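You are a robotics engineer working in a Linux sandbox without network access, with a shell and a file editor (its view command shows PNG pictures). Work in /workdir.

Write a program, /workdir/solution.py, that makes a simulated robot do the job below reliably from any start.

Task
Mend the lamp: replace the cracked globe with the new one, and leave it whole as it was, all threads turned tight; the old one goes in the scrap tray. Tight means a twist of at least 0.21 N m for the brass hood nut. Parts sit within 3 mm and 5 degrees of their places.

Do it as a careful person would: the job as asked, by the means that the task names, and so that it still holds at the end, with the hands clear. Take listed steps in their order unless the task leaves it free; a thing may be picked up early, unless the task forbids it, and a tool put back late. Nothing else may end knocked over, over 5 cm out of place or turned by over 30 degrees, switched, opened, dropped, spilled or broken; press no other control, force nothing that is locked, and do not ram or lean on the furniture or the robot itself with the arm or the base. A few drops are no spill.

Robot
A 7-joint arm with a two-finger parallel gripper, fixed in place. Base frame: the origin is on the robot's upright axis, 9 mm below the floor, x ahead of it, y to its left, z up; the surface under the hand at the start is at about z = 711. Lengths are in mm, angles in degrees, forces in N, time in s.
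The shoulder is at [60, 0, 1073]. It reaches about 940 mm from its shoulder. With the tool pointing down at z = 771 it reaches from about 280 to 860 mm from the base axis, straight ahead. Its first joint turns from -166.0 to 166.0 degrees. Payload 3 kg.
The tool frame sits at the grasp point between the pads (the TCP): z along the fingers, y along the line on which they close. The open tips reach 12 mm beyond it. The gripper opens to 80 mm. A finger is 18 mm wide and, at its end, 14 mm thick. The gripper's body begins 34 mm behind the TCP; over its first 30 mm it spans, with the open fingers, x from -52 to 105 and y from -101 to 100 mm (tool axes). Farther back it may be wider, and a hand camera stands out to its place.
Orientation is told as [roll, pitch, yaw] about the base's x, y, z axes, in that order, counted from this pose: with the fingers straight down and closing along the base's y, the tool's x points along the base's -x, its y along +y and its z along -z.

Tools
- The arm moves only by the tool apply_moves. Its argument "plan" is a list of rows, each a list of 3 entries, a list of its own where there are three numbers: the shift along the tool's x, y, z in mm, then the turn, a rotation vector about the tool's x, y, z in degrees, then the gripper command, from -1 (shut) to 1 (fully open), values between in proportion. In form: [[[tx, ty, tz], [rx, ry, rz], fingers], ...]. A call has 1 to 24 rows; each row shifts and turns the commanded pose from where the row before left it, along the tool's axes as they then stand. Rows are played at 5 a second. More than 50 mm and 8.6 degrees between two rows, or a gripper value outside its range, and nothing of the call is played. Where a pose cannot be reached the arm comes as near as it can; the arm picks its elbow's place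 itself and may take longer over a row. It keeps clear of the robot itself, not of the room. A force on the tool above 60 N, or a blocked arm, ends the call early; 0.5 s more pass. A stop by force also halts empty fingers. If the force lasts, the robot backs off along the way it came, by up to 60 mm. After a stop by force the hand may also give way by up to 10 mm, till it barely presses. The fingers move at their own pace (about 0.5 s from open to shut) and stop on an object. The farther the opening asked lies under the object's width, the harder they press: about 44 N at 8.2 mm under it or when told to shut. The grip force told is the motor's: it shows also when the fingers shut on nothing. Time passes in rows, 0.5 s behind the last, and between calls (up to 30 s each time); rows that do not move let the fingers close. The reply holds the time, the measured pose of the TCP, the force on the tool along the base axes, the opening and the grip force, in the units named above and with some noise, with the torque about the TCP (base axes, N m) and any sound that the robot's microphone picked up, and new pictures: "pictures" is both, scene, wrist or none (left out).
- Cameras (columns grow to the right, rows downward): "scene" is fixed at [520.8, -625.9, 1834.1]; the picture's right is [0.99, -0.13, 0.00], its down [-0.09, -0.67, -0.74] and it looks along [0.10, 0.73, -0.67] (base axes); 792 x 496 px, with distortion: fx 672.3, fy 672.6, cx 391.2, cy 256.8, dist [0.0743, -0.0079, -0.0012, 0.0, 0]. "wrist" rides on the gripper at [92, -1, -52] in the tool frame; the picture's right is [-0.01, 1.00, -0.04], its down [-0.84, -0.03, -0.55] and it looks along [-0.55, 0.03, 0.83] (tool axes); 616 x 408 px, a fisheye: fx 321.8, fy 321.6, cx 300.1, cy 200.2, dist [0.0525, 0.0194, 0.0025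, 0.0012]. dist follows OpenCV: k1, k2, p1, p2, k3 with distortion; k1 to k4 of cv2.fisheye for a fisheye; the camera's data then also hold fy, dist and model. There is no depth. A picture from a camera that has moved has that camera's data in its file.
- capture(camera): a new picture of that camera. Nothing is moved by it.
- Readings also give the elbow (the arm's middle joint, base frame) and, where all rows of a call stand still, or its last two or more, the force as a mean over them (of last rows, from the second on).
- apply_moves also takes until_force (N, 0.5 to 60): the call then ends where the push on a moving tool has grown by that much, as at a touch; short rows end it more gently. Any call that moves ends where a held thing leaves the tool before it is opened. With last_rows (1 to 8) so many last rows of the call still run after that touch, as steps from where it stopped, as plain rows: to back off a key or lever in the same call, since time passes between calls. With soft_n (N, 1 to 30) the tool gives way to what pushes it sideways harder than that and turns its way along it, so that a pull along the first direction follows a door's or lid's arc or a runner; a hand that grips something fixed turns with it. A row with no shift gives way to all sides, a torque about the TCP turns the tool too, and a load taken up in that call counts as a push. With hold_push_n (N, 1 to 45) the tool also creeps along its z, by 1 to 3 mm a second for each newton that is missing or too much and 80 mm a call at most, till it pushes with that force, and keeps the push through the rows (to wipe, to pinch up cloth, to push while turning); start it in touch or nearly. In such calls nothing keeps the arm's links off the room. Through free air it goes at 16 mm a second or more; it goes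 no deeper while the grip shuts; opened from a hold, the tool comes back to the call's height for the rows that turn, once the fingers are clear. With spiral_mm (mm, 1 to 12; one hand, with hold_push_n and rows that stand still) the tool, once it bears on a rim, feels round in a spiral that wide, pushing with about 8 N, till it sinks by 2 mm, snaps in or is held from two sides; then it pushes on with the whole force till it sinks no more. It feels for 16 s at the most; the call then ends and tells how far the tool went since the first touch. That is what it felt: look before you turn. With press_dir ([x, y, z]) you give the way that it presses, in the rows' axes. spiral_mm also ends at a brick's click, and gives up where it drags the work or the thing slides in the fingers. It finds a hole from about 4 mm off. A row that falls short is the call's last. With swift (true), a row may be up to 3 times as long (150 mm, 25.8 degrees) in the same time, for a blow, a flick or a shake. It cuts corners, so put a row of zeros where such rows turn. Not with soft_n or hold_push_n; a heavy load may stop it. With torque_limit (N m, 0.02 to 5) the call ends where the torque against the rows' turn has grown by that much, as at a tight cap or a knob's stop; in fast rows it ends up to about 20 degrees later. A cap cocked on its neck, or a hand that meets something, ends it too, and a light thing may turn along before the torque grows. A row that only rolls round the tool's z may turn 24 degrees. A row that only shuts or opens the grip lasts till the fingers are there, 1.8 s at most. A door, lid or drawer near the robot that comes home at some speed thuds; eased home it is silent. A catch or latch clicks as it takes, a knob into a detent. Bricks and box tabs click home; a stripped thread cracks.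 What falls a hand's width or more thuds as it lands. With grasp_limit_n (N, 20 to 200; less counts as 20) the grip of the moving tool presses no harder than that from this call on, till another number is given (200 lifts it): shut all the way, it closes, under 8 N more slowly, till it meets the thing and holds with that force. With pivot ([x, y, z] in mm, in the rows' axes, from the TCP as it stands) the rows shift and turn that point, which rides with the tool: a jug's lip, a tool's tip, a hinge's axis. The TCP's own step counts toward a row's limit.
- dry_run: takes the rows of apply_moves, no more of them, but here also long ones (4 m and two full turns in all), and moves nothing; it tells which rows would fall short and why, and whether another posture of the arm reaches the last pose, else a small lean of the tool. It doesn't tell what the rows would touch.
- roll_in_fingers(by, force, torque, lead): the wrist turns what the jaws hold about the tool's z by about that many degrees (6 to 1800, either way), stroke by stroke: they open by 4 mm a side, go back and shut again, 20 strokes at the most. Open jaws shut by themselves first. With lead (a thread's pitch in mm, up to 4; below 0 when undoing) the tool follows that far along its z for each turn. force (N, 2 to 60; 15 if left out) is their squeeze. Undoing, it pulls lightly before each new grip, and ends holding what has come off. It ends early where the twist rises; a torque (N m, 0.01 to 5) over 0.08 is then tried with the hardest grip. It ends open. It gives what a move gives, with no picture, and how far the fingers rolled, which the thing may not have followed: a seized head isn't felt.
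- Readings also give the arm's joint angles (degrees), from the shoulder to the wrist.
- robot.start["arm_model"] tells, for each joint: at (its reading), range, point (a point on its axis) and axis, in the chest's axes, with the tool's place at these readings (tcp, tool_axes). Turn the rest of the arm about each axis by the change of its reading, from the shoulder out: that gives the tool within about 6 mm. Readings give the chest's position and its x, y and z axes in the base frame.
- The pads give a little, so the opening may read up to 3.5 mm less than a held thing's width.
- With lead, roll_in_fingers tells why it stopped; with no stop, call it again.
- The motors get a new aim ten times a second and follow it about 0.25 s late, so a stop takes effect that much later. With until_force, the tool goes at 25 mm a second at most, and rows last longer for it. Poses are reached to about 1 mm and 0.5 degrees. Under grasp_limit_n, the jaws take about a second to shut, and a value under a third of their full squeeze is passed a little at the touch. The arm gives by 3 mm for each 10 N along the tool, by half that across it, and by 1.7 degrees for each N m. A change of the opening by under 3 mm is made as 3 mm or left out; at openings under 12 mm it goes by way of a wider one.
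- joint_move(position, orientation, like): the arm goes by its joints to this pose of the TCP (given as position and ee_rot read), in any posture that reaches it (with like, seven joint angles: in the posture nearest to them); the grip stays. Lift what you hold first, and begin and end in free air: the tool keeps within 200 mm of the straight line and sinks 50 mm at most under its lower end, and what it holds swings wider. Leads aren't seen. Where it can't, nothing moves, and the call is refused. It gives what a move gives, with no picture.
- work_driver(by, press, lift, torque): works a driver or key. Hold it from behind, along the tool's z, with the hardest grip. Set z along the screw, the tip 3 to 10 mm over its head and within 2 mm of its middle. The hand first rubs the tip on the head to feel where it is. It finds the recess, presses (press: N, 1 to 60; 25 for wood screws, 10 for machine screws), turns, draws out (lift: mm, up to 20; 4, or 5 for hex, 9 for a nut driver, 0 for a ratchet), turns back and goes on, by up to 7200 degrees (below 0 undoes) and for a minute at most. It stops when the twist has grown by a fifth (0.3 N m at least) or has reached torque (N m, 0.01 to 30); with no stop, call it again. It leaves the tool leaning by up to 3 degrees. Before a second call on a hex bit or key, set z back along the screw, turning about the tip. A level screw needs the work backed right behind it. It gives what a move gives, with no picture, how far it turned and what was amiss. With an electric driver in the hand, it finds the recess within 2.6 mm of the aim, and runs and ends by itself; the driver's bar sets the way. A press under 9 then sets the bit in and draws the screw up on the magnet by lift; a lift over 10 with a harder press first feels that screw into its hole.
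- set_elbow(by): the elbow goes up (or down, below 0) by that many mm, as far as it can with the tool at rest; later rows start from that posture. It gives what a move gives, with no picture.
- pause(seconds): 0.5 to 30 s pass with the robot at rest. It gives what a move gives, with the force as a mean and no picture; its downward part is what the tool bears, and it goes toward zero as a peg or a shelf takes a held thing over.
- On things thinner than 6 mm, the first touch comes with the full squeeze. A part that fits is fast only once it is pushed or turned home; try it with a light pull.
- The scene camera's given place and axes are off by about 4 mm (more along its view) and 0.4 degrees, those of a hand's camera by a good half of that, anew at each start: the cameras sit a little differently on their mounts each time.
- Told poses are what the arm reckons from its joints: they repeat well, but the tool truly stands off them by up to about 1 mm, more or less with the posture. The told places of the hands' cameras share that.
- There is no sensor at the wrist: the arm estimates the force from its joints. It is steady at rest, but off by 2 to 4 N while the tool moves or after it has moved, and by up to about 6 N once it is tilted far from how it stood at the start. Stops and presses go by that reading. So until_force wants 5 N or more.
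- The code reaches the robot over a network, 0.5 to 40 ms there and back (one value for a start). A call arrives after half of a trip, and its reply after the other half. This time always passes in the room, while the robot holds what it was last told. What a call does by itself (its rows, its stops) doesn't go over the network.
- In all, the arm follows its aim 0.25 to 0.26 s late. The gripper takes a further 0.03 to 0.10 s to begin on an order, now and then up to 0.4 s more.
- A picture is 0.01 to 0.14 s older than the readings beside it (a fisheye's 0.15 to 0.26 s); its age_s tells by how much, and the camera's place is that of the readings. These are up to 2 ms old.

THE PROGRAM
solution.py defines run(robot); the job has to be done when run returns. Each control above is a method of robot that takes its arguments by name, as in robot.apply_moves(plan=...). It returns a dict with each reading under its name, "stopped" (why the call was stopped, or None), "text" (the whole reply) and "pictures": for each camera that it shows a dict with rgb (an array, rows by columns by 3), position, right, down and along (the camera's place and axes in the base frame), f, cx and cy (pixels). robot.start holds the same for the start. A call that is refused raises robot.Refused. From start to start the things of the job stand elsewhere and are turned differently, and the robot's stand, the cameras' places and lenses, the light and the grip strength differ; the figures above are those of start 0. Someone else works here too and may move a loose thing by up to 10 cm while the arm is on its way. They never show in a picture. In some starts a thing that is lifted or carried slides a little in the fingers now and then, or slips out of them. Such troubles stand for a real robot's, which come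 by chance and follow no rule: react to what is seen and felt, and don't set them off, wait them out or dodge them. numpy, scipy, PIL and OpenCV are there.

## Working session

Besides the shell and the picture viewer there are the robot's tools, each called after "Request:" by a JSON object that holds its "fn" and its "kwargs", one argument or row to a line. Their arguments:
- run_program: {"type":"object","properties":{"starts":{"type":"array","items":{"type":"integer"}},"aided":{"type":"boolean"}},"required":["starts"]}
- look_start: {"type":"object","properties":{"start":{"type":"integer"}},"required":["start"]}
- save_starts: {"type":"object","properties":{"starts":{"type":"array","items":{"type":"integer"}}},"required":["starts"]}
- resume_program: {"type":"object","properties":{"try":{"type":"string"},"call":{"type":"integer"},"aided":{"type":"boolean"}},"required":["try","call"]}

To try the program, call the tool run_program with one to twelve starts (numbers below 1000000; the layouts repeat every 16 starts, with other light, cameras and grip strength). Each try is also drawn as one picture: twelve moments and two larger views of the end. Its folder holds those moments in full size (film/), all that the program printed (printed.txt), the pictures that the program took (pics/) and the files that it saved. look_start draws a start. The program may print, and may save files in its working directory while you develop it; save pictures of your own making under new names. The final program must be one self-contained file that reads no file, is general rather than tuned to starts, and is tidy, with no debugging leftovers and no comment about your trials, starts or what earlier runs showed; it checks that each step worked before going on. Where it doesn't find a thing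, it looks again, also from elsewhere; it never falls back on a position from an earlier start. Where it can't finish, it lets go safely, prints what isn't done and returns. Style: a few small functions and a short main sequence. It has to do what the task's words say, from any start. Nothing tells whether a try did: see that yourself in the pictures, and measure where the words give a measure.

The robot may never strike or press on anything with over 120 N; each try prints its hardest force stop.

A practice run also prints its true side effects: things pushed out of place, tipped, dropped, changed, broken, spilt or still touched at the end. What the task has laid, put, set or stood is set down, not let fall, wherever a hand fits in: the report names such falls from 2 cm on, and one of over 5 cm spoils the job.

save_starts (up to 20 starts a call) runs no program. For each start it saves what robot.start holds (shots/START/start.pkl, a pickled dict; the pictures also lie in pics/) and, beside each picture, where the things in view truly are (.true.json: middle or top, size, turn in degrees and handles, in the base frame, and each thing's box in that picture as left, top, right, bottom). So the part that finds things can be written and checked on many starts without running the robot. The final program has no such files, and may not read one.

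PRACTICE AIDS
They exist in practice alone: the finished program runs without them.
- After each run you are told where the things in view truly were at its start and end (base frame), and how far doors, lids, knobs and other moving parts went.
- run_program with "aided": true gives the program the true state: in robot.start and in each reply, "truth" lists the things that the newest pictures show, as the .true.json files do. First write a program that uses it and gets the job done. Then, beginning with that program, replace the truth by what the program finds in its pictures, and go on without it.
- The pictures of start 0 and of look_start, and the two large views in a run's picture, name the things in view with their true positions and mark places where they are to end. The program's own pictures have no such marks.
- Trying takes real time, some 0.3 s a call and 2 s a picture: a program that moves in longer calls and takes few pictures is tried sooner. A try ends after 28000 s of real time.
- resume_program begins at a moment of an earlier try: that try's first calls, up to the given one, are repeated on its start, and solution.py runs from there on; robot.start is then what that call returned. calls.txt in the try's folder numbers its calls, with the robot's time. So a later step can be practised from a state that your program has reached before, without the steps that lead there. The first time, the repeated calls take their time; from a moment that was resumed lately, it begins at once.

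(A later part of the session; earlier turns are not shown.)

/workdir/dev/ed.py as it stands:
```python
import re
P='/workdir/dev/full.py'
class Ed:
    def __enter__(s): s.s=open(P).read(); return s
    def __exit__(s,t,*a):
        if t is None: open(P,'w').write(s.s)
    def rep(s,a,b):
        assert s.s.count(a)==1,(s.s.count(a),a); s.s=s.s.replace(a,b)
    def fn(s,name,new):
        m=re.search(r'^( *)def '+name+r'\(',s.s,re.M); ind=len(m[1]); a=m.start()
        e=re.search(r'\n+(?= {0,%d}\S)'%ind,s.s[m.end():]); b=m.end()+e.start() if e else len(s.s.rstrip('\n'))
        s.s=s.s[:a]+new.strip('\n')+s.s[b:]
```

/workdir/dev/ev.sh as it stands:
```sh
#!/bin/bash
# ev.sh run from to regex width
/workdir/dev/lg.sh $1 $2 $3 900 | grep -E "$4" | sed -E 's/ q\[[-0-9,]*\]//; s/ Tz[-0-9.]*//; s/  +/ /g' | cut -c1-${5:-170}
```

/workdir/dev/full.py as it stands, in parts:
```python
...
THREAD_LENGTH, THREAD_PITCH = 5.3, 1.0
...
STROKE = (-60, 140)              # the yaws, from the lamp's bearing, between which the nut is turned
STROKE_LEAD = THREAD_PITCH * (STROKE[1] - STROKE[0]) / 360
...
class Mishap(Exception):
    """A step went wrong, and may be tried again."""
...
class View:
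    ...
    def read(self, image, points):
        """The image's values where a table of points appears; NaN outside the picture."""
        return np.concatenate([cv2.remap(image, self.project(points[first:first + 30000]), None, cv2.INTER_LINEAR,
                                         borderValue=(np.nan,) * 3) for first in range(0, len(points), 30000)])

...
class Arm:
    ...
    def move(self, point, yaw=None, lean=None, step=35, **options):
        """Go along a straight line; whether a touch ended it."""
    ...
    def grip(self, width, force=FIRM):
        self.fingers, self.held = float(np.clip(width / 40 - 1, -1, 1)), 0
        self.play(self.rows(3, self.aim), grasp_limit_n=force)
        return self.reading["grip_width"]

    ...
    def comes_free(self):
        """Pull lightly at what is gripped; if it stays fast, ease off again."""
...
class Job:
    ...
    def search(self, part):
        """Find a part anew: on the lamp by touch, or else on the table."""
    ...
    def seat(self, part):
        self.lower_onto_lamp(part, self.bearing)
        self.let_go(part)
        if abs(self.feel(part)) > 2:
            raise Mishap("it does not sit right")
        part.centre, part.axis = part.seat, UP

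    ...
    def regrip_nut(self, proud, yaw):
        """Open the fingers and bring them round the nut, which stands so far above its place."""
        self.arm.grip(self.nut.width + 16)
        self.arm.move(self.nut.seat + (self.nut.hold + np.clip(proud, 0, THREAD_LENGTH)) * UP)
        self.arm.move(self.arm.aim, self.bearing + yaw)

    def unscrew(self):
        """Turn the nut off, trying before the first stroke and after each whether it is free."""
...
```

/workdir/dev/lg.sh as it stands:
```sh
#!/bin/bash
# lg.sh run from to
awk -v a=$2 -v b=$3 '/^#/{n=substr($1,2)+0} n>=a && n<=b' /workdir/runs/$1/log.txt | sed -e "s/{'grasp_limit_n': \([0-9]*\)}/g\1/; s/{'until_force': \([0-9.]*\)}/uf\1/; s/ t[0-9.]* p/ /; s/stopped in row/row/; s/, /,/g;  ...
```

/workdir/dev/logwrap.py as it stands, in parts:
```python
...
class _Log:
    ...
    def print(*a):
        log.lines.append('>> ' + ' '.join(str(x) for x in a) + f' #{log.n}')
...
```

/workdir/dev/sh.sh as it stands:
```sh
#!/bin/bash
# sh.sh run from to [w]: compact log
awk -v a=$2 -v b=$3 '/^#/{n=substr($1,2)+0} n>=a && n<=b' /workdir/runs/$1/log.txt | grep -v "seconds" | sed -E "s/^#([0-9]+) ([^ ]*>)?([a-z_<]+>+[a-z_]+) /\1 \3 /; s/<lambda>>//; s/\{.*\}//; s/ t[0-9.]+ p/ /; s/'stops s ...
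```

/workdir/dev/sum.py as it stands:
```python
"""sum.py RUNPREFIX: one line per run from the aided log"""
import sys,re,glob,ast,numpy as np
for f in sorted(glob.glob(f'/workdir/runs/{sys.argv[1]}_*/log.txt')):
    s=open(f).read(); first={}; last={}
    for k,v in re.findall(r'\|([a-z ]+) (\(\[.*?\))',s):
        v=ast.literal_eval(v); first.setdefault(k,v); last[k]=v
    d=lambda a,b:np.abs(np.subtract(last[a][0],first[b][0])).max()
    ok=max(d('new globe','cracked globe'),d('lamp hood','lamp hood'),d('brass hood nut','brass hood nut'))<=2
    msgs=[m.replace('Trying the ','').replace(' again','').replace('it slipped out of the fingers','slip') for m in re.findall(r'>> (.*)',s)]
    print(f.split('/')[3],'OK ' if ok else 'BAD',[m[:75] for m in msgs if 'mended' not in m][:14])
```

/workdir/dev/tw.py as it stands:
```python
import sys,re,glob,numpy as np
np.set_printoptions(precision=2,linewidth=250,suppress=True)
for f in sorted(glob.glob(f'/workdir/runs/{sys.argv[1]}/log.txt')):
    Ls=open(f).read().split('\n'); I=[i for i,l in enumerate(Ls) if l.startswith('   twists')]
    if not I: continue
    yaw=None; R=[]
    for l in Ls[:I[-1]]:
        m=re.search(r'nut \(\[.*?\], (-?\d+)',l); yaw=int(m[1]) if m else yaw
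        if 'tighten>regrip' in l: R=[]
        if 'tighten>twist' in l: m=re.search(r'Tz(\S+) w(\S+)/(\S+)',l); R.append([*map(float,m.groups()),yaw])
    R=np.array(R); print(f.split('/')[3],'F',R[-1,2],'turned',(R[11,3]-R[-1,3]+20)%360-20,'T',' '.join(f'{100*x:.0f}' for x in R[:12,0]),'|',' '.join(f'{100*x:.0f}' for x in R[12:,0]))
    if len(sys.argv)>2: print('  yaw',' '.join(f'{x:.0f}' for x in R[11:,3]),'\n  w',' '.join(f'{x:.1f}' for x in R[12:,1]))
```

```bash
cd /workdir/dev && python3 tw.py '025_*' | cut -c1-260; grep -h '   twists' ../runs/025_start142/log.txt | cut -c1-330; python3 tw.py '025_start129' v | tail -2;  python3 tw.py '025_start141' v | tail -2; ./ev.sh 025_start142 300 600 'screw_on|tighten' 400 | grep -o '^#[0-9]* [^ ]*\||nut.*' | tr '\n' ' ' | sed -E 's/#[0-9]+ [^ |]* #/#/g' | grep -oE '#[0-9]+ [^ ]* \|nut \([^)]*\)' | sed -E 's/ [^ ]*>/ /; s/\|nut \(\[[-0-9]*,[-0-9]*,//; s/\]//' | tr '\n' ' '
```

```text
025_start128 F 56.2 turned 10.0 T -4 -3 -10 -5 2 -14 -14 -26 -16 -5 -11 3 | 38 40 21 9 7 6 19 24 44 27 55 61
025_start129 F 36.3 turned 10.0 T 11 11 20 9 14 21 13 -8 5 -4 7 17 | 34 37 39 27 9 8 24 22 25 28 33 31 42 38 50 39 34 24 32 30 8 16 7 3 13 17 27 32 39 35 30 46 42 36 40 32 17 30 16 21
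025_start134 F 51.0 turned 12.0 T -9 1 -4 -7 -2 -5 -10 -9 -11 -2 -3 1 | 25 37 36 31 34 17 21 32 23 21 14 11 -3 -3 -16 -3 -12 9 27 17 17 38 37 18 7 7 4 -10 -8 -21 8 17 28 29 25 34 18 23 32 20
025_start139 F 61.9 turned 2.0 T 0 12 8 2 -10 -3 -10 3 -5 -7 -2 -13 | 52 71 70 80
025_start141 F 34.4 turned 98.0 T 19 21 17 7 7 -5 4 11 7 22 13 4 | -9 -8 -3 1 3 9 9 6 9 17 9 5 14 6 10 13 7 3 9 13 17 20 13 18 24 11 19 32 26 41 41 43 44 46 33 27 18 25 31 17
025_start142 F 64.9 turned 10.0 T 0 -8 -16 -17 -6 -18 -8 -2 -11 -17 -14 -28 | 28 29 39 37 64
025_start143 F 47.9 turned 9.0 T -5 -9 0 10 -8 -3 5 -9 -12 -9 -4 1 | 29 16 13 19 21 16 6 8 -2 13 42 33 41 44 43 46
025_start144 F 57.2 turned 12.0 T 5 5 10 2 2 11 12 6 10 18 4 12 | 56 79 69 76 63
025_start145 F 59.7 turned 12.0 T -27 -25 -22 -13 -19 -18 -5 -23 -23 -30 -17 -28 | 4 19 17 15 22 25 45
025_start146 F 37.5 turned 7.0 T 2 -4 6 9 4 5 2 6 7 -3 3 11 | 37 33 26 21 21 1 5 12 -4 4 23 20 21 27 31 24 22 25 25 20 16 -2 13 1 5 -16 -9 13 26 33 49 52 38 33 23 25 27 9 4 0
   twists -0.06 0.21 [-0.01  0.06  0.01  0.07  0.04  0.03 -0.06 -0.06 -0.02  0.04  0.01 -0.12 -0.1  -0.11 -0.15 -0.08  0.01 -0.1   0.01  0.04  0.08  0.05  0.09  0.03  0.08  0.15  0.1   0.08  0.02  0.   -0.06  0.09  0.06  0.21  0.1   0.15  0.25  0.29  0.24  0.13]
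   twists -0.12 0.43 [0.4  0.41 0.51 0.49 0.76]
  yaw 57 57 57 57 57 57 57 57 57 57 57 56 54 52 50 49 48 48 48 48 48 48 48 48 48 48 48 48 47 47 47 47 47 47 47 47 47 47 47 47 47 
  w 24.6 24.6 24.6 24.4 24.4 24.4 24.1 23.8 23.8 23.8 23.8 23.8 23.8 24.1 24.1 24.4 24.4 24.6 24.6 24.6 24.6 24.4 24.4 24.1 23.8 23.8 23.8 23.8 24.1 24.4 24.4 24.4 24.6 24.6 24.6 24.6 24.6 24.4 24.4 24.1
  yaw -162 -166 -168 -172 -174 -178 179 177 173 170 168 164 161 158 156 152 149 146 143 140 137 134 131 128 125 122 119 116 113 111 107 105 102 101 101 101 100 100 100 100 100 
  w 26.8 26.8 26.8 26.8 26.8 26.8 26.8 26.8 26.8 26.8 26.8 26.8 26.8 26.8 26.8 26.8 26.8 26.8 26.8 26.8 26.8 26.8 26.8 26.8 26.8 26.8 26.8 26.8 26.8 26.8 26.8 26.8 27.0 27.2 27.6 27.6 27.7 27.7 27.6 27.6
#373 lower_onto_lamp 1073,-53,0) #381 start_thread 1042,-153,0) #386 start_thread 1042,106,0) #394 screw_on 1041,-94,0) #398 grip 1041,-93,0) #399 screw_on 1040,66,0) #404 screw_on 1040,-134,0) #409 screw_on 1039,26,0) #410 grip 1039,25,0) #414 screw_on 1039,-175,0) #419 screw_on 1038,-15,0) #420 grip 1038,-16,0) #424 screw_on 1037,144,0) #429 screw_on 1037,-56,0) #434 screw_on 1036,104,0) #435 grip 1036,103,0) #439 screw_on 1036,-97,0) #444 screw_on 1035,63,0) #461 twist 1035,60,0) #462 twist 1035,57,0) #463 twist 1035,54,0) #464 twist 1035,51,0) #465 twist 1035,48,0) #466 twist 1035,45,0) #467 twist 1035,42,0) #468 twist 1035,39,0) #469 twist 1035,36,0) #470 twist 1035,33,0) #471 twist 1035,30,0) #472 twist 1035,27,0) #473 twist 1035,24,0) #474 twist 1035,21,0) #475 twist 1035,18,0) #476 twist 1035,15,0) #477 twist 1035,12,0) #478 twist 1035,9,0) #479 twist 1035,6,0) #480 twist 1035,3,0) #481 twist 1035,0,0) #482 twist 1035,-3,0) #483 twist 1035,-6,0) #484 twist 1035,-9,0) #485 twist 1035,-12,0) #486 twist 1035,-15,0) #487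 twist 1035,-18,0) #488 twist 1035,-21,0) #489 twist 1035,-24,0) #490 twist 1035,-27,0) #491 twist 1035,-30,0) #492 twist 1035,-33,0) #493 twist 1035,-36,0) #494 twist 1035,-39,0) #495 twist 1035,-42,0) #496 twist 1035,-44,0) #497 twist 1035,-47,0) #498 twist 1035,-50,0) #499 twist 1035,-52,0) #500 twist 1035,-55,0) #514 screw_on 1035,-58,0) #519 screw_on 1035,-59,0) #536 twist 1035,-60,0) #537 twist 1035,-62,0) #538 twist 1035,-64,0) #539 twist 1035,-66,0) #540 twist 1035,-69,0) 
```

```bash
cd /workdir/dev && python3 - <<'EOF'
from ed import Ed
with Ed() as e:
    e.rep('np.arange(proud, -2 * STROKE_LEAD, -STROKE_LEAD)', 'np.arange(proud, -3 * STROKE_LEAD, -STROKE_LEAD)')
EOF
python3 - <<'EOF'
import re,glob
# total turn of the nut from the catch to the end
for f in sorted(glob.glob('/workdir/runs/02[345]_*/log.txt')):
    L=open(f).read().split('\n'); I=[i for i,l in enumerate(L) if l.startswith('   high nut')]
    if not I or not any(l.startswith('   twists') for l in L): continue
    Y=[int(m[1]) for l in L[:I[-1]] for m in [re.search(r'nut \(\[.*?\], (-?\d+)',l)] if m][-1:]+[int(m[1]) for l in L[I[-1]:] for m in [re.search(r'nut \(\[.*?\], (-?\d+)',l)] if m]
    v=[l for l in L if l.startswith('   lamp')][-1]; v=re.search(r'\[(.*?)\]',v)[1].split()
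    print(f.split('/')[3][-3:], v[3], v[4], sum((a-b+40)%360-40 for a,b in zip(Y,Y[1:])), end=' | ')
EOF
python3 -c "
import numpy as np; print(); print(200+200*len(np.arange(5.3-5/9,-3*5/9,-5/9)))"
```

```text
129 0.99 0.94 1881 | 130 0.92 0.93 2122 | 131 1.03 1.04 1878 | 132 1.02 1.05 1988 | 133 1.12 1.04 1943 | 135 0.88 0.95 2473 | 136 0.97 1. 1878 | 137 1.04 1.05 2402 | 138 0.86 0.9 2360 | 128 1. 1. 1987 | 129 0.98 0.94 1882 | 130 0.92 0.93 2062 | 134 0.97 0.9 1808 | 139 0.89 0.9 1988 | 140 1.02 1.1 1839 | 128 1.02 1. 1825 | 129 0.99 0.94 1906 | 134 0.96 0.9 1809 | 139 0.89 0.9 1988 | 141 1.1 1.11 2492 | 142 0.98 1.05 2536 | 143 0.95 1.02 2205 | 144 1. 1. 1839 | 145 0.99 0.94 1887 | 146 0.92 0.93 2049 | 
2600
```

View /workdir/runs/025_start141/film.png

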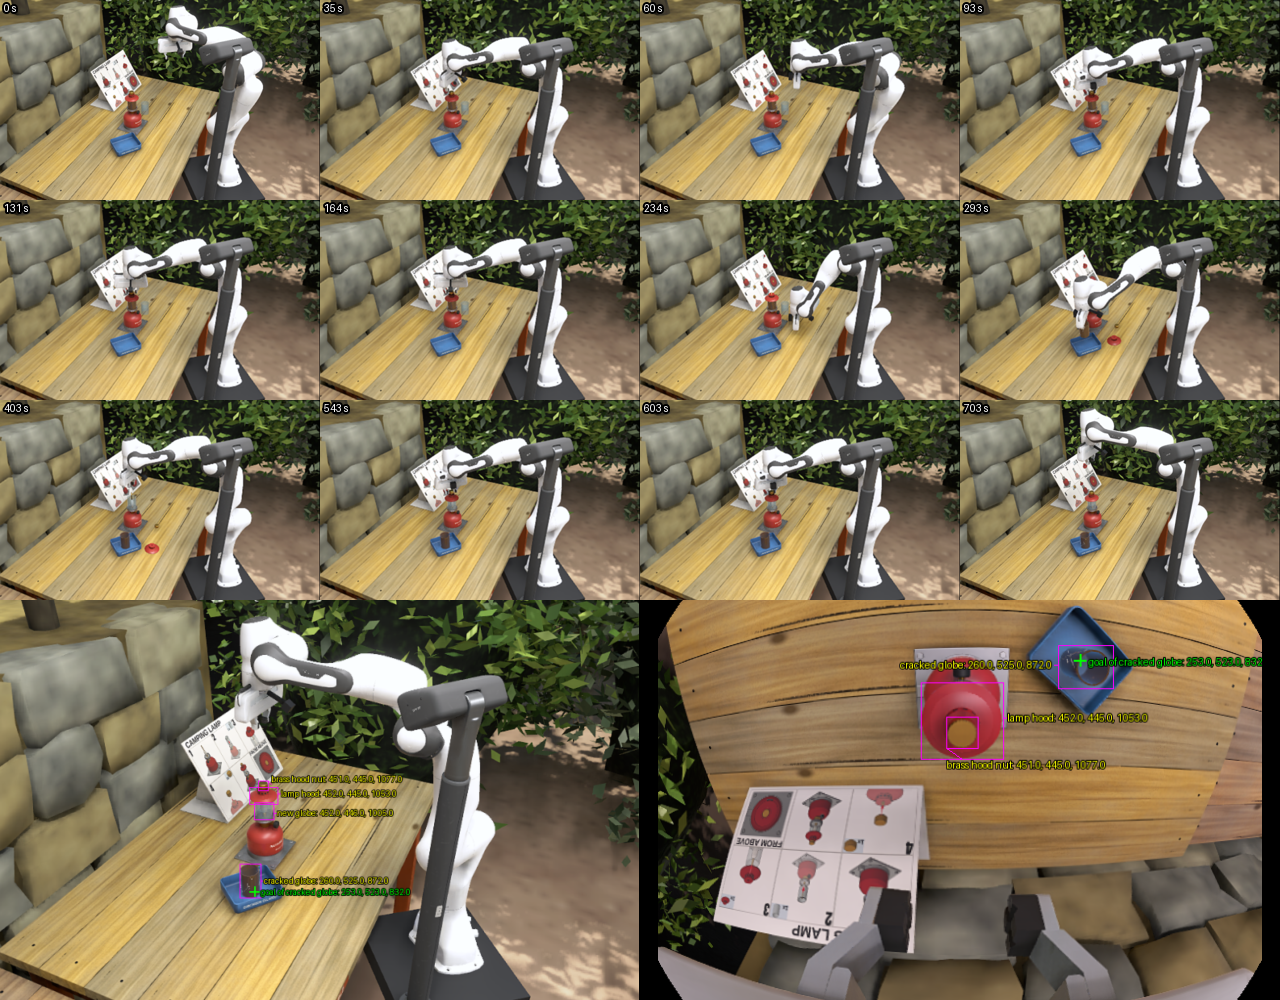

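```bash
cd /workdir/dev && for d in ../runs/025_*; do echo -n "${d##*start}:$(( ($(grep -c 'unscrew>grip' $d/log.txt)-1)*200 )) "; done; echo
python3 - <<'EOF'
from ed import Ed
with Ed() as e:
    e.rep('THREAD_LENGTH, THREAD_PITCH = 5.3, 1.0', 'THREAD_PITCH = 1.0')
    e.rep('np.clip(proud, 0, THREAD_LENGTH)', 'np.clip(proud, 0, 6)')
    e.rep('''        self.card, self.tray = [], None
''', '''        self.card, self.tray, self.thread = [], None, 0.0
''')
    e.fn('unscrew', '''    def unscrew(self):
        """Turn the nut off, trying before the first stroke and after each whether it is free; note the thread's length."""
        for stroke in range(24):
            proud = self.nut.centre[2] - self.nut.seat[2] + stroke * STROKE_LEAD
            self.regrip_nut(proud - STROKE_LEAD, STROKE[0])
            self.arm.grip(0)
            if stroke:
                self.arm.move(self.arm.aim, self.bearing + STROKE[1])
            if self.arm.comes_free():
                self.thread = self.thread or proud
                return
        raise Mishap("it does not come off the rod")
''')
    e.rep('self.bearing + STROKE[1], THREAD_LENGTH)', 'self.bearing + STROKE[1], self.thread)')
    e.rep('THREAD_LENGTH - STROKE_LEAD', 'self.thread - STROKE_LEAD')
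    e.rep('np.arange(proud, -3 * STROKE_LEAD, -STROKE_LEAD)', 'np.arange(proud, -1.5 * STROKE_LEAD, -STROKE_LEAD)')
EOF
grep -n THREAD_LENGTH full.py; for d in ../runs/01[79]_* ../runs/02[13]_*; do echo -n "$(( ${d##*start} % 16 )):$(( $(grep -c 'unscrew>grip' $d/log.txt)*200 )) "; done | tr ' ' '\n' | sort -n | uniq -c | awk '{printf "%s(x%s) ", $2, $1}'; cat hook_drop.py
```

```text
128:2000 129:2000 134:1800 139:2000 141:2600 142:2600 143:2200 144:2000 145:2000 146:2200 
0:2000(x2) 1:2000(x4) 2:2200(x2) 3:2000(x4) 4:2000(x3) 5:2000(x3) 6:1800(x4) 7:2600(x3) 8:2000(x4) 9:2400(x4) 10:2400(x3) 11:2000(x3) 12:2000(x2) 13:2600(x2) 14:2600(x1) 15:2200(x2) 15:2400(x2) 
_S = {}
def _hook(log, name, kw, st):
    if 'rng' not in _S: _S.update(rng=np.random.default_rng(int(abs(sum(log.start['position'])) * 10)), done=set(), left=None)
    if name != 'apply_moves' or 'bring' not in st: return
    fr, arm, key = _sys._getframe(2), None, None
    while fr:
        if fr.f_code.co_name == 'play': arm = fr.f_locals['self']
        if fr.f_code.co_name == 'bring': key = (fr.f_locals['part'].name, fr.f_locals['put'].__name__)
        fr = fr.f_back
    if not arm.held: _S['left'] = None; return
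    lifting = 'lift' in st and 'take' in st
    if lifting and key not in _S['done']:
        _S['done'].add(key)
        if _S['rng'].random() < 0.7: _S['left'] = int(_S['rng'].integers(4, 28))
    if _S['left'] is None or not (lifting or 'travel' in st): return
    plan = kw['plan']
    if _S['left'] > len(plan): _S['left'] -= len(plan); return
    k, f, z = max(1, _S['left']), plan[0][2], [0, 0, 0]
    _S['left'] = None
    o = min(1, (arm.held + 9) / 40 - 1)
    rest = [[r[0], r[1], o] for r in plan[k:k + 2]]
    log._r.apply_moves(plan=(plan[:k] + rest + [[z, z, o]] * 2)[:24]); log._r.apply_moves(plan=[[z, z, o]] * 2); log.n += 2
    log.lines.append(f'   FORCED drop {key}')
    kw['plan'] = [[z, z, f]] * 3
```

```bash
cd /workdir/dev && python3 -c "import full" && cat full.py logwrap.py hook_drop.py > ../solution.py; cat drops.py | head -30
```

```text
"""drops.py PREFIX: where each dropped part came to rest"""
import sys,re,glob,ast,numpy as np
N={'nut':'brass hood nut','hood':'lamp hood'}
for f in sorted(glob.glob(f'/workdir/runs/{sys.argv[1]}_*/log.txt')):
    Ls=open(f).read().split('\n'); base=np.array(re.findall(r'   lamp \[([^]]*)\]','\n'.join(Ls))[-1].split(),float)[:3]; out=[]
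    for i,l in enumerate(Ls):
        m=re.match(r'>> Trying the (.*) again: it slipped',l)
        if not m: continue
        k=N.get(m[1],m[1]); p=np.array(ast.literal_eval(re.search(r' p(\[.*?\])',Ls[i-1])[1])); tr=[]
        for l2 in Ls[i-1:i+22]:
            if '>take ' in l2: break
            tr+=[ast.literal_eval(v) for v in re.findall(r'\|'+k+r' (\(\[.*?\))',l2)]
        if not tr: out.append(f'{m[1][:3]} ?'); continue
        c=np.array(tr[-1][0]); out.append(f"{m[1][:3]} r{np.hypot(*(p-base)[:2]):.0f}h{p[2]-base[2]:.0f}>r{np.hypot(*(c-base)[:2]):.0f}h{c[2]-base[2]:.0f}t{tr[-1][2]}n{len(tr)}")
    print(f.split('/')[3][9:],' | '.join(out))
```

Request:
{"fn": "run_program", "kwargs": {
  "starts": [147,148,149,150,151,152,153,154,155,156,157,158],
  "aided": true
}}

```text
start 147: the program ran to its end; ended at 671 s after 474 calls; force stops 0; side effects: mend nut on the floor; picture: runs/026_start147/film.png
truly, at the start (base frame, mm): new globe middle [716.0, 210.0, 745.0], turned 83.0 degrees; lamp hood middle [667.0, 341.0, 919.0], turned -48.0 degrees; brass hood nut middle [667.0, 341.0, 942.0], turned -48.0 degrees; cracked globe middle [667.0, 341.0, 874.0], turned -48.0 degrees; scrap tray top [420.0, 595.0, 712.0], turned -33.0 degrees
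truly, at the end (base frame, mm): new globe middle [667.0, 340.0, 874.0], turned 2.0 degrees; lamp hood middle [667.0, 341.0, 919.0], turned -45.0 degrees; brass hood nut middle [321.0, 209.0, 8.0], turned -180.0 degrees; cracked globe middle [420.0, 596.0, 749.0], turned -15.0 degrees
['Stopped, because the nut is nowhere within sight and reac'] real 587

start 148: the program ran to its end; ended at 554 s after 408 calls; force stops 0; side effects: none; picture: runs/026_start148/film.png
truly, at the start (base frame, mm): new globe middle [755.0, 222.0, 793.0], turned 77.0 degrees; lamp hood middle [629.0, 418.0, 968.0], turned -51.0 degrees; brass hood nut middle [629.0, 418.0, 991.0], turned -51.0 degrees; cracked globe middle [629.0, 418.0, 923.0], turned -51.0 degrees; scrap tray top [434.0, 611.0, 759.0], turned -42.0 degrees
truly, at the end (base frame, mm): new globe middle [165.0, -134.0, 84.0], turned -55.0 degrees; lamp hood middle [419.0, 265.0, 769.0], turned -37.0 degrees; brass hood nut middle [500.0, 322.0, 764.0], turned -147.0 degrees; cracked globe middle [420.0, 622.0, 786.0], turned -31.0 degrees; scrap tray top [431.0, 613.0, 759.0], turned -42.0 degrees
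['Stopped, because the new globe is nowhere within sight an'] real 548

start 149: the program ran to its end; ended at 663 s after 462 calls; force stops 0; side effects: none; picture: runs/026_start149/film.png
truly, at the start (base frame, mm): new globe middle [798.0, 318.0, 858.0], turned -117.0 degrees; lamp hood middle [609.0, 478.0, 1031.0], turned -39.0 degrees; brass hood nut middle [609.0, 478.0, 1054.0], turned -39.0 degrees; cracked globe middle [609.0, 478.0, 986.0], turned -39.0 degrees; scrap tray top [341.0, 737.0, 824.0], turned -71.0 degrees
truly, at the end (base frame, mm): new globe middle [798.0, 318.0, 858.0], turned -117.0 degrees; lamp hood middle [609.0, 478.0, 1031.0], turned -39.0 degrees; brass hood nut middle [416.0, 519.0, 833.0], turned -119.0 degrees; cracked globe middle [609.0, 478.0, 986.0], turned -39.0 degrees; scrap tray top [341.0, 737.0, 824.0], turned -71.0 degrees
['Stopped, because the nut could not be put in its place. N'] real 531

start 150: the program ran to its end; ended at 617 s after 453 calls; force stops 0; side effects: none; picture: runs/026_start150/film.png
truly, at the start (base frame, mm): new globe middle [755.0, 238.0, 688.0], turned 147.0 degrees; lamp hood middle [662.0, 340.0, 838.0], turned -57.0 degrees; brass hood nut middle [662.0, 340.0, 857.0], turned -57.0 degrees; cracked globe middle [662.0, 340.0, 799.0], turned -57.0 degrees; scrap tray top [478.0, 604.0, 659.0], turned -65.0 degrees
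truly, at the end (base frame, mm): new globe middle [755.0, 238.0, 688.0], turned 147.0 degrees; lamp hood middle [662.0, 340.0, 838.0], turned -53.0 degrees; brass hood nut middle [571.0, 269.0, 667.0], turned 129.0 degrees; cracked globe middle [662.0, 340.0, 799.0], turned -53.0 degrees; scrap tray top [478.0, 604.0, 659.0], turned -65.0 degrees
['Stopped, because the nut could not be put in its place. N'] real 496

start 151: the program ran to its end; ended at 316 s after 232 calls; force stops 0; side effects: none; picture: runs/026_start151/film.png
truly, at the start (base frame, mm): new globe middle [676.0, -427.0, 770.0], turned 75.0 degrees; lamp hood middle [726.0, -232.0, 929.0], turned -96.0 degrees; brass hood nut middle [726.0, -232.0, 950.0], turned -96.0 degrees; cracked globe middle [726.0, -232.0, 888.0], turned -96.0 degrees; scrap tray top [671.0, 95.0, 740.0], turned -127.0 degrees
truly, at the end (base frame, mm): new globe middle [676.0, -427.0, 770.0], turned 75.0 degrees; lamp hood middle [725.0, -231.0, 929.0], turned -96.0 degrees; brass hood nut middle [830.0, -641.0, 744.0], turned 41.0 degrees; cracked globe middle [725.0, -231.0, 888.0], turned -96.0 degrees; scrap tray top [671.0, 95.0, 740.0], turned -127.0 degrees
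['Stopped, because the nut is nowhere within sight and reac'] real 333

start 152: the program ran to its end; ended at 845 s after 608 calls; force stops 0; side effects: none; picture: runs/026_start152/film.png
truly, at the start (base frame, mm): new globe middle [476.0, 528.0, 683.0], turned -24.0 degrees; lamp hood middle [384.0, 376.0, 849.0], turned -44.0 degrees; brass hood nut middle [384.0, 376.0, 871.0], turned -44.0 degrees; cracked globe middle [384.0, 376.0, 806.0], turned -44.0 degrees; scrap tray top [302.0, 611.0, 651.0], turned -73.0 degrees
truly, at the end (base frame, mm): new globe middle [384.0, 376.0, 806.0], turned 4.0 degrees; lamp hood middle [384.0, 376.0, 849.0], turned 120.0 degrees; brass hood nut middle [384.0, 376.0, 871.0], turned 149.0 degrees; cracked globe middle [304.0, 610.0, 687.0], turned -30.0 degrees; scrap tray top [302.0, 611.0, 651.0], turned -73.0 degrees
['The lamp is mended, and the cracked globe is in the scrap'] real 807

start 153: the program ran to its end; ended at 1107 s after 756 calls; force stops 0; side effects: none; picture: runs/026_start153/film.png
truly, at the start (base frame, mm): new globe middle [669.0, 350.0, 755.0], turned -166.0 degrees; lamp hood middle [588.0, 468.0, 930.0], turned -42.0 degrees; brass hood nut middle [588.0, 468.0, 953.0], turned -42.0 degrees; cracked globe middle [588.0, 468.0, 884.0], turned -42.0 degrees; scrap tray top [478.0, 688.0, 721.0], turned -28.0 degrees
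truly, at the end (base frame, mm): new globe middle [588.0, 468.0, 884.0], turned 116.0 degrees; lamp hood middle [589.0, 469.0, 930.0], turned -35.0 degrees; brass hood nut middle [588.0, 468.0, 953.0], turned 47.0 degrees; cracked globe middle [475.0, 686.0, 759.0], turned -24.0 degrees; scrap tray top [478.0, 688.0, 721.0], turned -28.0 degrees
['The lamp is mended, and the cracked globe is in the scrap'] real 939

start 154: the program ran to its end; ended at 1040 s after 754 calls; force stops 0; side effects: none; picture: runs/026_start154/film.png
truly, at the start (base frame, mm): new globe middle [578.0, 514.0, 713.0], turned -90.0 degrees; lamp hood middle [538.0, 635.0, 862.0], turned -39.0 degrees; brass hood nut middle [538.0, 635.0, 882.0], turned -39.0 degrees; cracked globe middle [538.0, 635.0, 823.0], turned -39.0 degrees; scrap tray top [320.0, 723.0, 684.0], turned 12.0 degrees
truly, at the end (base frame, mm): new globe middle [539.0, 635.0, 823.0], turned -40.0 degrees; lamp hood middle [538.0, 635.0, 862.0], turned -62.0 degrees; brass hood nut middle [538.0, 635.0, 882.0], turned 37.0 degrees; cracked globe middle [318.0, 724.0, 716.0], turned -10.0 degrees; scrap tray top [320.0, 723.0, 684.0], turned 12.0 degrees
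['The lamp is mended, and the cracked globe is in the scrap'] real 914

start 155: the program ran to its end; ended at 786 s after 551 calls; force stops 0; side effects: none; picture: runs/026_start155/film.png
truly, at the start (base frame, mm): new globe middle [614.0, 319.0, 703.0], turned -35.0 degrees; lamp hood middle [546.0, 565.0, 852.0], turned -38.0 degrees; brass hood nut middle [546.0, 565.0, 872.0], turned -38.0 degrees; cracked globe middle [546.0, 565.0, 813.0], turned -38.0 degrees; scrap tray top [343.0, 676.0, 674.0], turned -53.0 degrees
truly, at the end (base frame, mm): new globe middle [546.0, 565.0, 813.0], turned -9.0 degrees; lamp hood middle [546.0, 565.0, 852.0], turned -39.0 degrees; brass hood nut middle [546.0, 565.0, 872.0], turned 5.0 degrees; cracked globe middle [344.0, 675.0, 706.0], turned -28.0 degrees; scrap tray top [343.0, 676.0, 674.0], turned -53.0 degrees
['The lamp is mended, and the cracked globe is in the scrap'] real 732

start 156: the program ran to its end; ended at 791 s after 630 calls; force stops 0; side effects: none; picture: runs/026_start156/film.png
truly, at the start (base frame, mm): new globe middle [581.0, -157.0, 816.0], turned 88.0 degrees; lamp hood middle [713.0, -20.0, 999.0], turned -85.0 degrees; brass hood nut middle [713.0, -20.0, 1023.0], turned -85.0 degrees; cracked globe middle [713.0, -20.0, 952.0], turned -85.0 degrees; scrap tray top [694.0, 343.0, 781.0], turned -45.0 degrees
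truly, at the end (base frame, mm): new globe middle [713.0, -20.0, 952.0], turned -9.0 degrees; lamp hood middle [984.0, 129.0, 791.0], turned -88.0 degrees; brass hood nut middle [564.0, 39.0, 786.0], turned -23.0 degrees; cracked globe middle [691.0, 350.0, 821.0], turned 72.0 degrees; scrap tray top [694.0, 343.0, 781.0], turned -45.0 degrees
['Stopped, because the hood is nowhere within sight and rea'] real 701

start 157: the program ran to its end; ended at 918 s after 756 calls; force stops 0; side effects: none; picture: runs/026_start157/film.png
truly, at the start (base frame, mm): new globe middle [573.0, 336.0, 868.0], turned -38.0 degrees; lamp hood middle [451.0, 445.0, 1053.0], turned -38.0 degrees; brass hood nut middle [451.0, 445.0, 1077.0], turned -38.0 degrees; cracked globe middle [451.0, 445.0, 1005.0], turned -38.0 degrees; scrap tray top [253.0, 523.0, 832.0], turned -76.0 degrees
truly, at the end (base frame, mm): new globe middle [573.0, 336.0, 868.0], turned -38.0 degrees; lamp hood middle [212.0, 258.0, 842.0], turned -64.0 degrees; brass hood nut middle [394.0, 297.0, 837.0], turned 131.0 degrees; cracked globe middle [451.0, 445.0, 1005.0], turned -38.0 degrees; scrap tray top [253.0, 523.0, 832.0], turned -76.0 degrees
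['Stopped, because the hood is nowhere within sight and rea'] real 709

start 158: the program ran to its end; ended at 753 s after 556 calls; force stops 1, the hardest at 60 N; side effects: none; picture: runs/026_start158/film.png
truly, at the start (base frame, mm): new globe middle [319.0, -679.0, 837.0], turned 36.0 degrees; lamp hood middle [395.0, -557.0, 1012.0], turned -129.0 degrees; brass hood nut middle [395.0, -557.0, 1035.0], turned -129.0 degrees; cracked globe middle [395.0, -557.0, 966.0], turned -129.0 degrees; scrap tray top [595.0, -281.0, 803.0], turned -103.0 degrees
truly, at the end (base frame, mm): new globe middle [395.0, -558.0, 966.0], turned 56.0 degrees; lamp hood middle [334.0, -419.0, 823.0], turned -144.0 degrees; cracked globe middle [600.0, -280.0, 841.0], turned -97.0 degrees; scrap tray top [595.0, -281.0, 803.0], turned -103.0 degrees
['Stopped, because the hood is nowhere within sight and rea'] real 649
```

```bash
cd /workdir/dev; python3 sum.py 026 | sed "s/it does not/not/g; s/', '/; /g" | cut -c10-420; python3 drops.py 026; grep -c unwind ../runs/026_*/log.txt | cut -d: -f2 | tr '\n' ' '; echo; echo real; for p in 014 015 016 017 023 024 025; do python3 drops.py $p 2>/dev/null | awk 'NF>1'; done
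```

```text
147 BAD ['nut: slip. #127; hood: slip. #167; cracked globe: slip. #204; hood: slip. #295; nut: slip. #379; Stopped, because the nut is nowhere within sight and reach. Not done: screw']
148 BAD ['nut: slip. #127; hood: slip. #170; cracked globe: slip. #237; new globe: slip. #323; Stopped, because the new globe is nowhere within sight and reach. Not done:']
149 BAD ['nut: slip. #131; nut: the arm stopped: out of reach. #170; nut: the arm stopped: out of reach. #210; nut: slip. #291; nut: the arm stopped: out of reach. #330; nut: the arm stopped: out of reach. #370; nut: the arm stopped: out of reach. #410; nut: slip. #460; Stopped, because the nut could not be put in its place. Not done: take off ']
150 BAD ['nut: slip. #122; nut: slip. #207; nut: the arm stopped: out of reach. #246; nut: the arm stopped: out of reach. #287; nut: the arm stopped: out of reach. #328; nut: the arm stopped: out of reach. #369; nut: the arm stopped: out of reach. #410; nut: the arm stopped: out of reach. #451; Stopped, because the nut could not be put in its place. Not done: take off ']
151 BAD ['nut: slip. #148; Stopped, because the nut is nowhere within sight and reach. Not done: take ']
152 OK  ['nut: slip. #128; hood: slip. #193; new globe: slip. #265; nut: slip. #422']
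153 OK  ['nut: slip. #139; nut: slip. #161; hood: slip. #319; nut: slip. #417; nut: slip. #465; nut: slip. #508; nut: the arm stopped: out of reach. #568']
154 OK  ['nut: slip. #143; hood: slip. #210; cracked globe: slip. #279; new globe: slip. #358; hood: slip. #474; nut: slip. #559']
155 OK  ['nut: slip. #129; cracked globe: slip. #211; new globe: slip. #262; hood: slip. #345']
156 BAD ['nut: slip. #129; hood: slip. #192; cracked globe: slip. #235; new globe: slip. #348; hood: slip. #497; Stopped, because the hood is nowhere within sight and reach. Not done: put ']
157 BAD ['nut: slip. #148; hood: slip. #192; hood: the fingers met something on their way down. #231; hood: the fingers met something on their way down. #270; hood: the fingers met something on their way down. #309; hood: the fingers met something on their way down. #348; hood: the fingers missed it. #427; hood: the fingers met something on their way down. #521; hood: the fingers met something on their way d
158 BAD ['nut: slip. #151; new globe: slip. #270; hood: slip. #386; hood: the fingers missed it. #426; Stopped, because the hood is nowhere within sight and reach. Not done: put ']
147 nut r1h297>r1h239t0n1 | hoo r0h261>r1h211t0n2 | cra r1h264>r1h166t0n2 | hoo r261h202>r252h13t0n1 | nut r53h294>r370h-700t0n1
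148 nut r1h301>r0h242t0n1 | hoo r259h296>r312h14t0n1 | cra r219h344>r153h27t90n2 | new r100h344>r721h-671t180n1
149 nut r159h199>r129h9t180n1 | nut r261h42>r228h13t85n1 | nut r168h294>r197h13t85n2
150 nut r71h262>r111h7t180n1 | nut r187h260>r116h11t85n2
151 nut r2h277>r422h7t0n1
152 nut r167h284>r170h8t0n1 | hoo r1h282>r0h202t0n1 | new r178h163>r170h36t0n1 | nut r211h251>r208h8t0n1
153 nut r1h283>r1h243t0n1 | nut r160h164>r160h9t0n1 | hoo r258h264>r262h13t0n1 | nut r161h59>r163h9t180n1 | nut ? | nut r160h62>r161h9t180n1
154 nut r138h260>r131h8t0n1 | hoo r261h170>r277h12t0n1 | cra r237h151>r237h36t0n1 | new r44h292>r323h22t90n1 | hoo r260h63>r260h12t0n1 | nut r98h260>r110h8t0n1
155 nut r150h261>r150h10t40n1 | cra r1h240>r1h143t0n3 | new r255h140>r254h33t0n1 | hoo r262h74>r277h12t0n1
156 nut r137h308>r131h9t0n1 | hoo r0h289>r1h222t0n1 | cra r134h358>r189h39t180n1 | new r154h355>r453h26t90n1 | hoo r2h306>r309h14t0n1
157 nut r0h309>r0h257t0n1 | hoo ?
158 nut r141h297>r136h9t0n1 | new r146h176>r146h38t0n1 | hoo r163h295>r136h23t16n1
0 0 0 0 0 0 2 0 0 2 0 0 
real
10 new r129h95>r128h33t0n1
104 cra r1h279>r2h159t0n2 | new r177h157>r240h25t90n1
105 nut r161h54>r123h13t86n2
116 hoo r210h97>r210h14t0n1
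129 nut r159h268>r274h12t85n2
130 nut r158h54>r160h7t0n1
131 nut r159h102>r160h10t0n1 | hoo r260h69>r251h14t0n1
132 new r232h286>r231h38t0n1
130 nut r160h270>r164h7t0n2
139 nut r15h261>r2h206t0n1
```

```bash
cd /workdir/dev && Q=1 ./sh.sh 026_start149 166 170 230; Q=1 ./sh.sh 026_start149 207 210 230; echo; Q=1 ./sh.sh 026_start149 246 291 175 | grep -v 'dry\|sight\|close\|rise'; echo;  Q=1 ./sh.sh 026_start150 243 246 230; grep -h 'out of reach' ../runs/026_*/log.txt ../runs/023_start129/log.txt | grep -o 'joint [0-9, ]* at its end\|short by [0-9.]* [a-z]*.\{0,20\}\|q\[.*' | paste - - - | cut -c1-120
```

```text
#166 dry every row is in reach
 choose 203 [527.91 375.64 838.2 ] 224 -55.0 1 47
167 travel>rise [527.8,375.7,1112.7] [-0.3,0.1,53.2] F[0.8,-0.1,-0.8] w79.6 q[19,8,20,102,-3,69,-12]
168 take>travel [527.6,374.7,1113.3] [-26.7,38.8,-174.7] F[-1.2,-1.0,-0.2] w79.6 q[32,-5,9,136,31,3,-182]
169 take>travel [527.7,375.5,1113.0] [0.3,55.2,-135.3] F[-0.9,-0.9,0.1] w79.6 q[111,-9,-66,140,22,-13,-210]
170 take>travel [528.7,374.8,979.7] [0.3,55.1,-135.6] F[-1.1,-3.0,0.0] w79.6 ['out of reach,approached as far as the arm can: row 5 (row 5: joint 6 at its end (1 is at the shoulder); short by 27.0 mm and 0.0 degrees)'] q[6,18,32,1
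>> Trying the nut again: the arm stopped: out of reach. #170
207 travel>rise [528.1,375.2,1114.8] [0.1,0.2,45.8] F[1.2,0.1,-0.9] w80.1 q[-5,10,47,102,-8,70,-1]
208 take>travel [528.2,375.7,1114.8] [-26.4,38.1,178.2] F[-1.3,-1.4,-1.3] w80.1 q[5,-6,34,137,11,2,-156]
209 take>travel [528.4,375.4,1114.7] [0.5,54.7,-142.5] F[0.2,-2.0,0.4] w80.1 q[7,-4,31,141,1,-12,-178]
210 take>travel [528.6,375.7,976.9] [-0.1,54.2,-143.1] F[-0.8,-3.0,-0.2] w80.1 ['out of reach,approached as far as the arm can: row 5 (row 5: joint 6 at its end (1 is at the shoulder); short by 23.0 mm and 1.0 degrees)'] q[50,16,-
>> Trying the nut again: the arm stopped: out of reach. #210

 choose 204 [527.37 374.97 838.2 ] 206 -55.0 1 39
250 take>travel [527.0,374.2,1112.5] [-18.5,45.9,-178.7] F[-2.2,-1.0,-0.2] w79.6 q[-28,-13,66,139,-2,-1,-143]
251 take>travel [527.3,374.1,1112.6] [0.3,54.8,-153.5] F[-1.1,-2.4,0.2] w79.6 q[-38,-16,73,141,-11,-10,-150]
252 take>travel [527.4,374.2,889.2] [0.1,54.9,-153.6] F[-0.8,-0.9,-0.4] w79.6 q[-23,37,60,130,-143,37,-55]
253 take>grip [527.4,374.2,889.2] [0.1,54.9,-153.6] F[-0.7,-0.9,-0.5] w48.6 q[-23,37,60,130,-143,38,-55]
254 take [527.5,373.8,839.7] [0.1,54.9,-153.6] F[-2.0,-2.0,0.6] w48.6 q[-18,44,55,128,-149,42,-53]
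255 take>trim [527.4,374.6,838.5] [0.1,54.9,-153.6] F[-1.5,-1.8,0.4] w48.6 q[-18,44,55,128,-149,42,-53]
256 grasp>grip [527.4,374.6,838.5] [0.1,54.9,-153.6] F[-1.6,-2.0,0.7] w27.5 |nut ([529,375,829],163,179) q[-18,44,55,128,-149,42,-53]
257 take>lift [526.7,375.6,881.4] [0.1,54.9,-153.5] F[-2.0,-1.7,-0.7] w27.5 |nut ([528,376,872],163,179) q[-21,38,59,130,-144,38,-54]
258 comes_free [526.9,374.9,885.8] [0.1,54.9,-153.6] F[-1.0,-1.2,-1.7] w27.5 |nut ([528,375,876],163,179) q[-22,37,60,130,-143,38,-54]
259 comes_free [526.7,375.2,890.0] [0.1,54.9,-153.6] F[-0.7,-1.9,-2.1] w27.5 |nut ([528,376,880],163,179) q[-22,36,60,130,-142,37,-54]
 choose 185 [474.7 245.21 837.2 ] 31 30.0 2 125
262 set_down>travel [478.0,255.1,1114.4] [-9.2,-30.6,46.5] F[-1.6,-1.5,-0.4] w27.3 |nut ([486,261,1113],-42,94) q[10,-26,21,148,17,24,-25]
263 set_down>travel [474.1,244.6,1114.7] [0.0,-29.8,30.4] F[0.4,-1.9,-0.1] w27.3 |nut ([483,250,1113],-54,95) q[7,-28,23,148,22,28,-15]
264 set_down>travel [474.8,244.3,922.9] [-0.3,-29.8,30.5] F[0.3,-1.2,-1.2] w27.5 |nut ([483,249,921],-54,95) q[11,1,25,156,27,-8,-22]
265 set_down>touch [474.1,244.2,876.3] [0.0,-29.9,30.5] F[-0.8,-1.2,-0.4] w27.3 |nut ([483,249,874],-54,95) q[7,11,28,156,24,-18,-21]
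266 set_down>touch [473.9,244.2,836.5] [0.0,-30.1,30.6] F[-0.1,-2.2,-0.8] w27.5 [' row 23: touch'] |nut ([482,249,835],-54,95) q[8,21,26,154,22,-25,-22]
267 touch>lift [473.8,244.2,836.4] [-0.1,-30.4,30.6] F[-1.9,-3.0,7.2] w27.3 |nut ([482,249,835],-54,94) q[8,21,26,154,22,-26,-22]
268 set_down>touch [473.9,244.2,836.5] [0.0,-30.1,30.6] F[0.1,-2.2,-0.5] w27.3 |nut ([482,249,835],-54,95) q[8,21,26,154,22,-25,-22]
269 let_go>grip [473.9,244.2,836.5] [0.0,-30.1,30.6] F[-0.1,-2.3,-0.4] w48.4 |nut ([478,252,833],-69,85) q[8,21,26,154,22,-25,-22]
270 let_go>lift [473.5,243.9,876.0] [0.0,-30.1,30.6] F[-0.9,-3.2,-0.9] w48.4 q[7,11,28,156,23,-18,-21]
 choose 159 [482.46 249.8 838.2 ] 31 0.0 1 130
273 approach>travel [421.6,213.9,1112.8] [-0.1,0.0,30.5] F[0.3,0.7,-1.0] w48.4 q[3,-26,24,137,11,67,-9]
 fit nut [476.85 249.82 834.07] [0.83 0.56 0. ] [0.62 0.89 0.79 0.89 0.74 0.74] 0.94
 choose 159 [476.85 249.82 838.2 ] 34 0.0 1 135
278 approach>travel [476.1,249.0,1113.0] [-0.2,0.3,33.7] F[-0.9,-1.4,-1.0] w80.1 q[1,-14,27,126,6,66,-8]
279 approach>travel [476.4,248.7,887.1] [-0.2,0.2,33.6] F[-0.1,0.5,-0.7] w80.1 q[2,8,27,140,-7,32,2]
 fit nut [477.09 251.36 834.07] [0.85 0.53 0. ] [0.61 0.86 0.7 0.86 0.71 0.71] 0.94
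 choose 111 [477.09 251.36 838.2 ] 32 -50.0 1 37
285 take>travel [476.3,250.3,1113.7] [-0.1,49.8,31.8] F[1.1,2.0,-0.8] w80.1 q[6,24,31,83,-6,125,7]
286 take>travel [475.5,250.1,887.9] [0.0,50.1,31.9] F[1.2,0.9,-0.1] w80.1 q[8,38,26,97,-11,99,9]
287 take>grip [475.6,250.1,888.0] [0.0,50.1,31.9] F[1.2,1.0,0.0] w49.1 q[8,38,26,97,-11,99,9]
288 take [476.0,250.1,837.7] [-0.1,50.1,31.9] F[0.7,0.8,0.7] w49.1 q[8,43,26,96,-14,94,10]
289 take>trim [476.8,251.6,838.0] [-0.1,50.1,31.9] F[1.3,0.4,-1.0] w49.1 q[8,43,26,96,-14,95,10]
290 grasp>grip [476.7,251.6,838.0] [0.0,50.1,32.0] F[1.5,0.7,-0.6] w27.5 |nut ([477,252,833],-68,85) q[8,43,26,96,-14,95,10]
291 take>lift [477.3,251.8,862.4] [0.0,50.0,32.0] F[0.8,0.6,-1.3] w0.0 [' row 5: the held thing left the tool'] |nut ([506,274,833],113,85) q[8,41,27,96,-13,97,10]
>> Trying the nut again: it slipped out of the fingers. #291

243 travel>rise [569.7,268.1,914.6] [-0.1,0.1,42.6] F[1.6,1.3,-1.6] w79.7 q[73,24,-46,120,24,45,-31]
244 take>travel [570.3,268.2,915.4] [-24.3,34.4,-176.1] F[-1.8,-0.1,-3.1] w79.7 q[-28,30,62,140,35,-20,-209]
245 take>travel [568.8,268.6,915.0] [0.3,50.0,-137.4] F[-2.6,0.6,-2.9] w79.7 q[-23,30,48,145,-1,-32,-209]
246 take>travel [571.1,268.0,895.3] [-0.2,49.6,-137.4] F[-1.2,-1.5,-3.4] w79.7 ['out of reach,approached as far as the arm can: row 1 (row 1: joint 6,7 at its end (1 is at the shoulder); short by 12.0 mm and 1.0 degrees)'] q[-20,3
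>> Trying the nut again: the arm stopped: out of reach. #246
joint 6 at its end	short by 27.0 mm and 0.0 degrees)'] 	q[6, 18, 32, 143, 0, -33, -191]
joint 6 at its end	short by 23.0 mm and 1.0 degrees)'] 	q[50, 16, -11, 143, 0, -32, -175]
joint 6 at its end	short by 29.0 mm and 0.0 degrees)'] 	q[36, 0, -7, 158, -5, -32, -177]
joint 6 at its end	short by 32.0 mm and 0.0 degrees)'] 	q[51, 0, -27, 157, -19, -32, -170]
joint 6 at its end	short by 29.0 mm and 0.0 degrees)'] 	q[-1, 0, 31, 158, -5, -33, -177]
joint 6, 7 at its end	short by 12.0 mm and 1.0 degrees)'] 	q[-20, 33, 44, 143, -3, -33, -209]
joint 6, 7 at its end	short by 20.0 mm and 1.0 degrees)'] 	q[-19, 31, 44, 144, -1, -32, -208]
joint 6, 7 at its end	short by 23.0 mm and 1.0 degrees)'] 	q[-19, 30, 45, 144, 1, -32, -209]
joint 6, 7 at its end	short by 22.0 mm and 1.0 degrees)'] 	q[-21, 32, 47, 144, 0, -33, -209]
joint 6, 7 at its end	short by 12.0 mm and 1.0 degrees)'] 	q[-20, 33, 45, 143, -2, -32, -209]
joint 6, 7 at its end	short by 30.0 mm and 1.0 degrees)'] 	q[-20, 29, 45, 145, 0, -33, -208]
joint 6 at its end	short by 3.0 mm and 0.0 degrees)'] 	q[53, 29, 0, 154, 0, -32, 0]
joint 6 at its end	short by 4.0 mm and 0.0 degrees)'] 	q[55, 30, -3, 153, -3, -33, 3]
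joint 6 at its end	short by 4.0 mm and 0.0 degrees)'] 	q[48, 32, 4, 152, 3, -32, -3]
joint 6 at its end	short by 4.0 mm and 0.0 degrees)'] 	q[56, 33, -4, 151, -3, -33, 4]
joint 6 at its end	short by 4.0 mm and 0.0 degrees)'] 	q[50, 37, 2, 149, 2, -32, -2]
short by 0.0 mm and 6.0 degrees)"] 	q[-16, -34, 33, 170, -62, -18, -79]	
```

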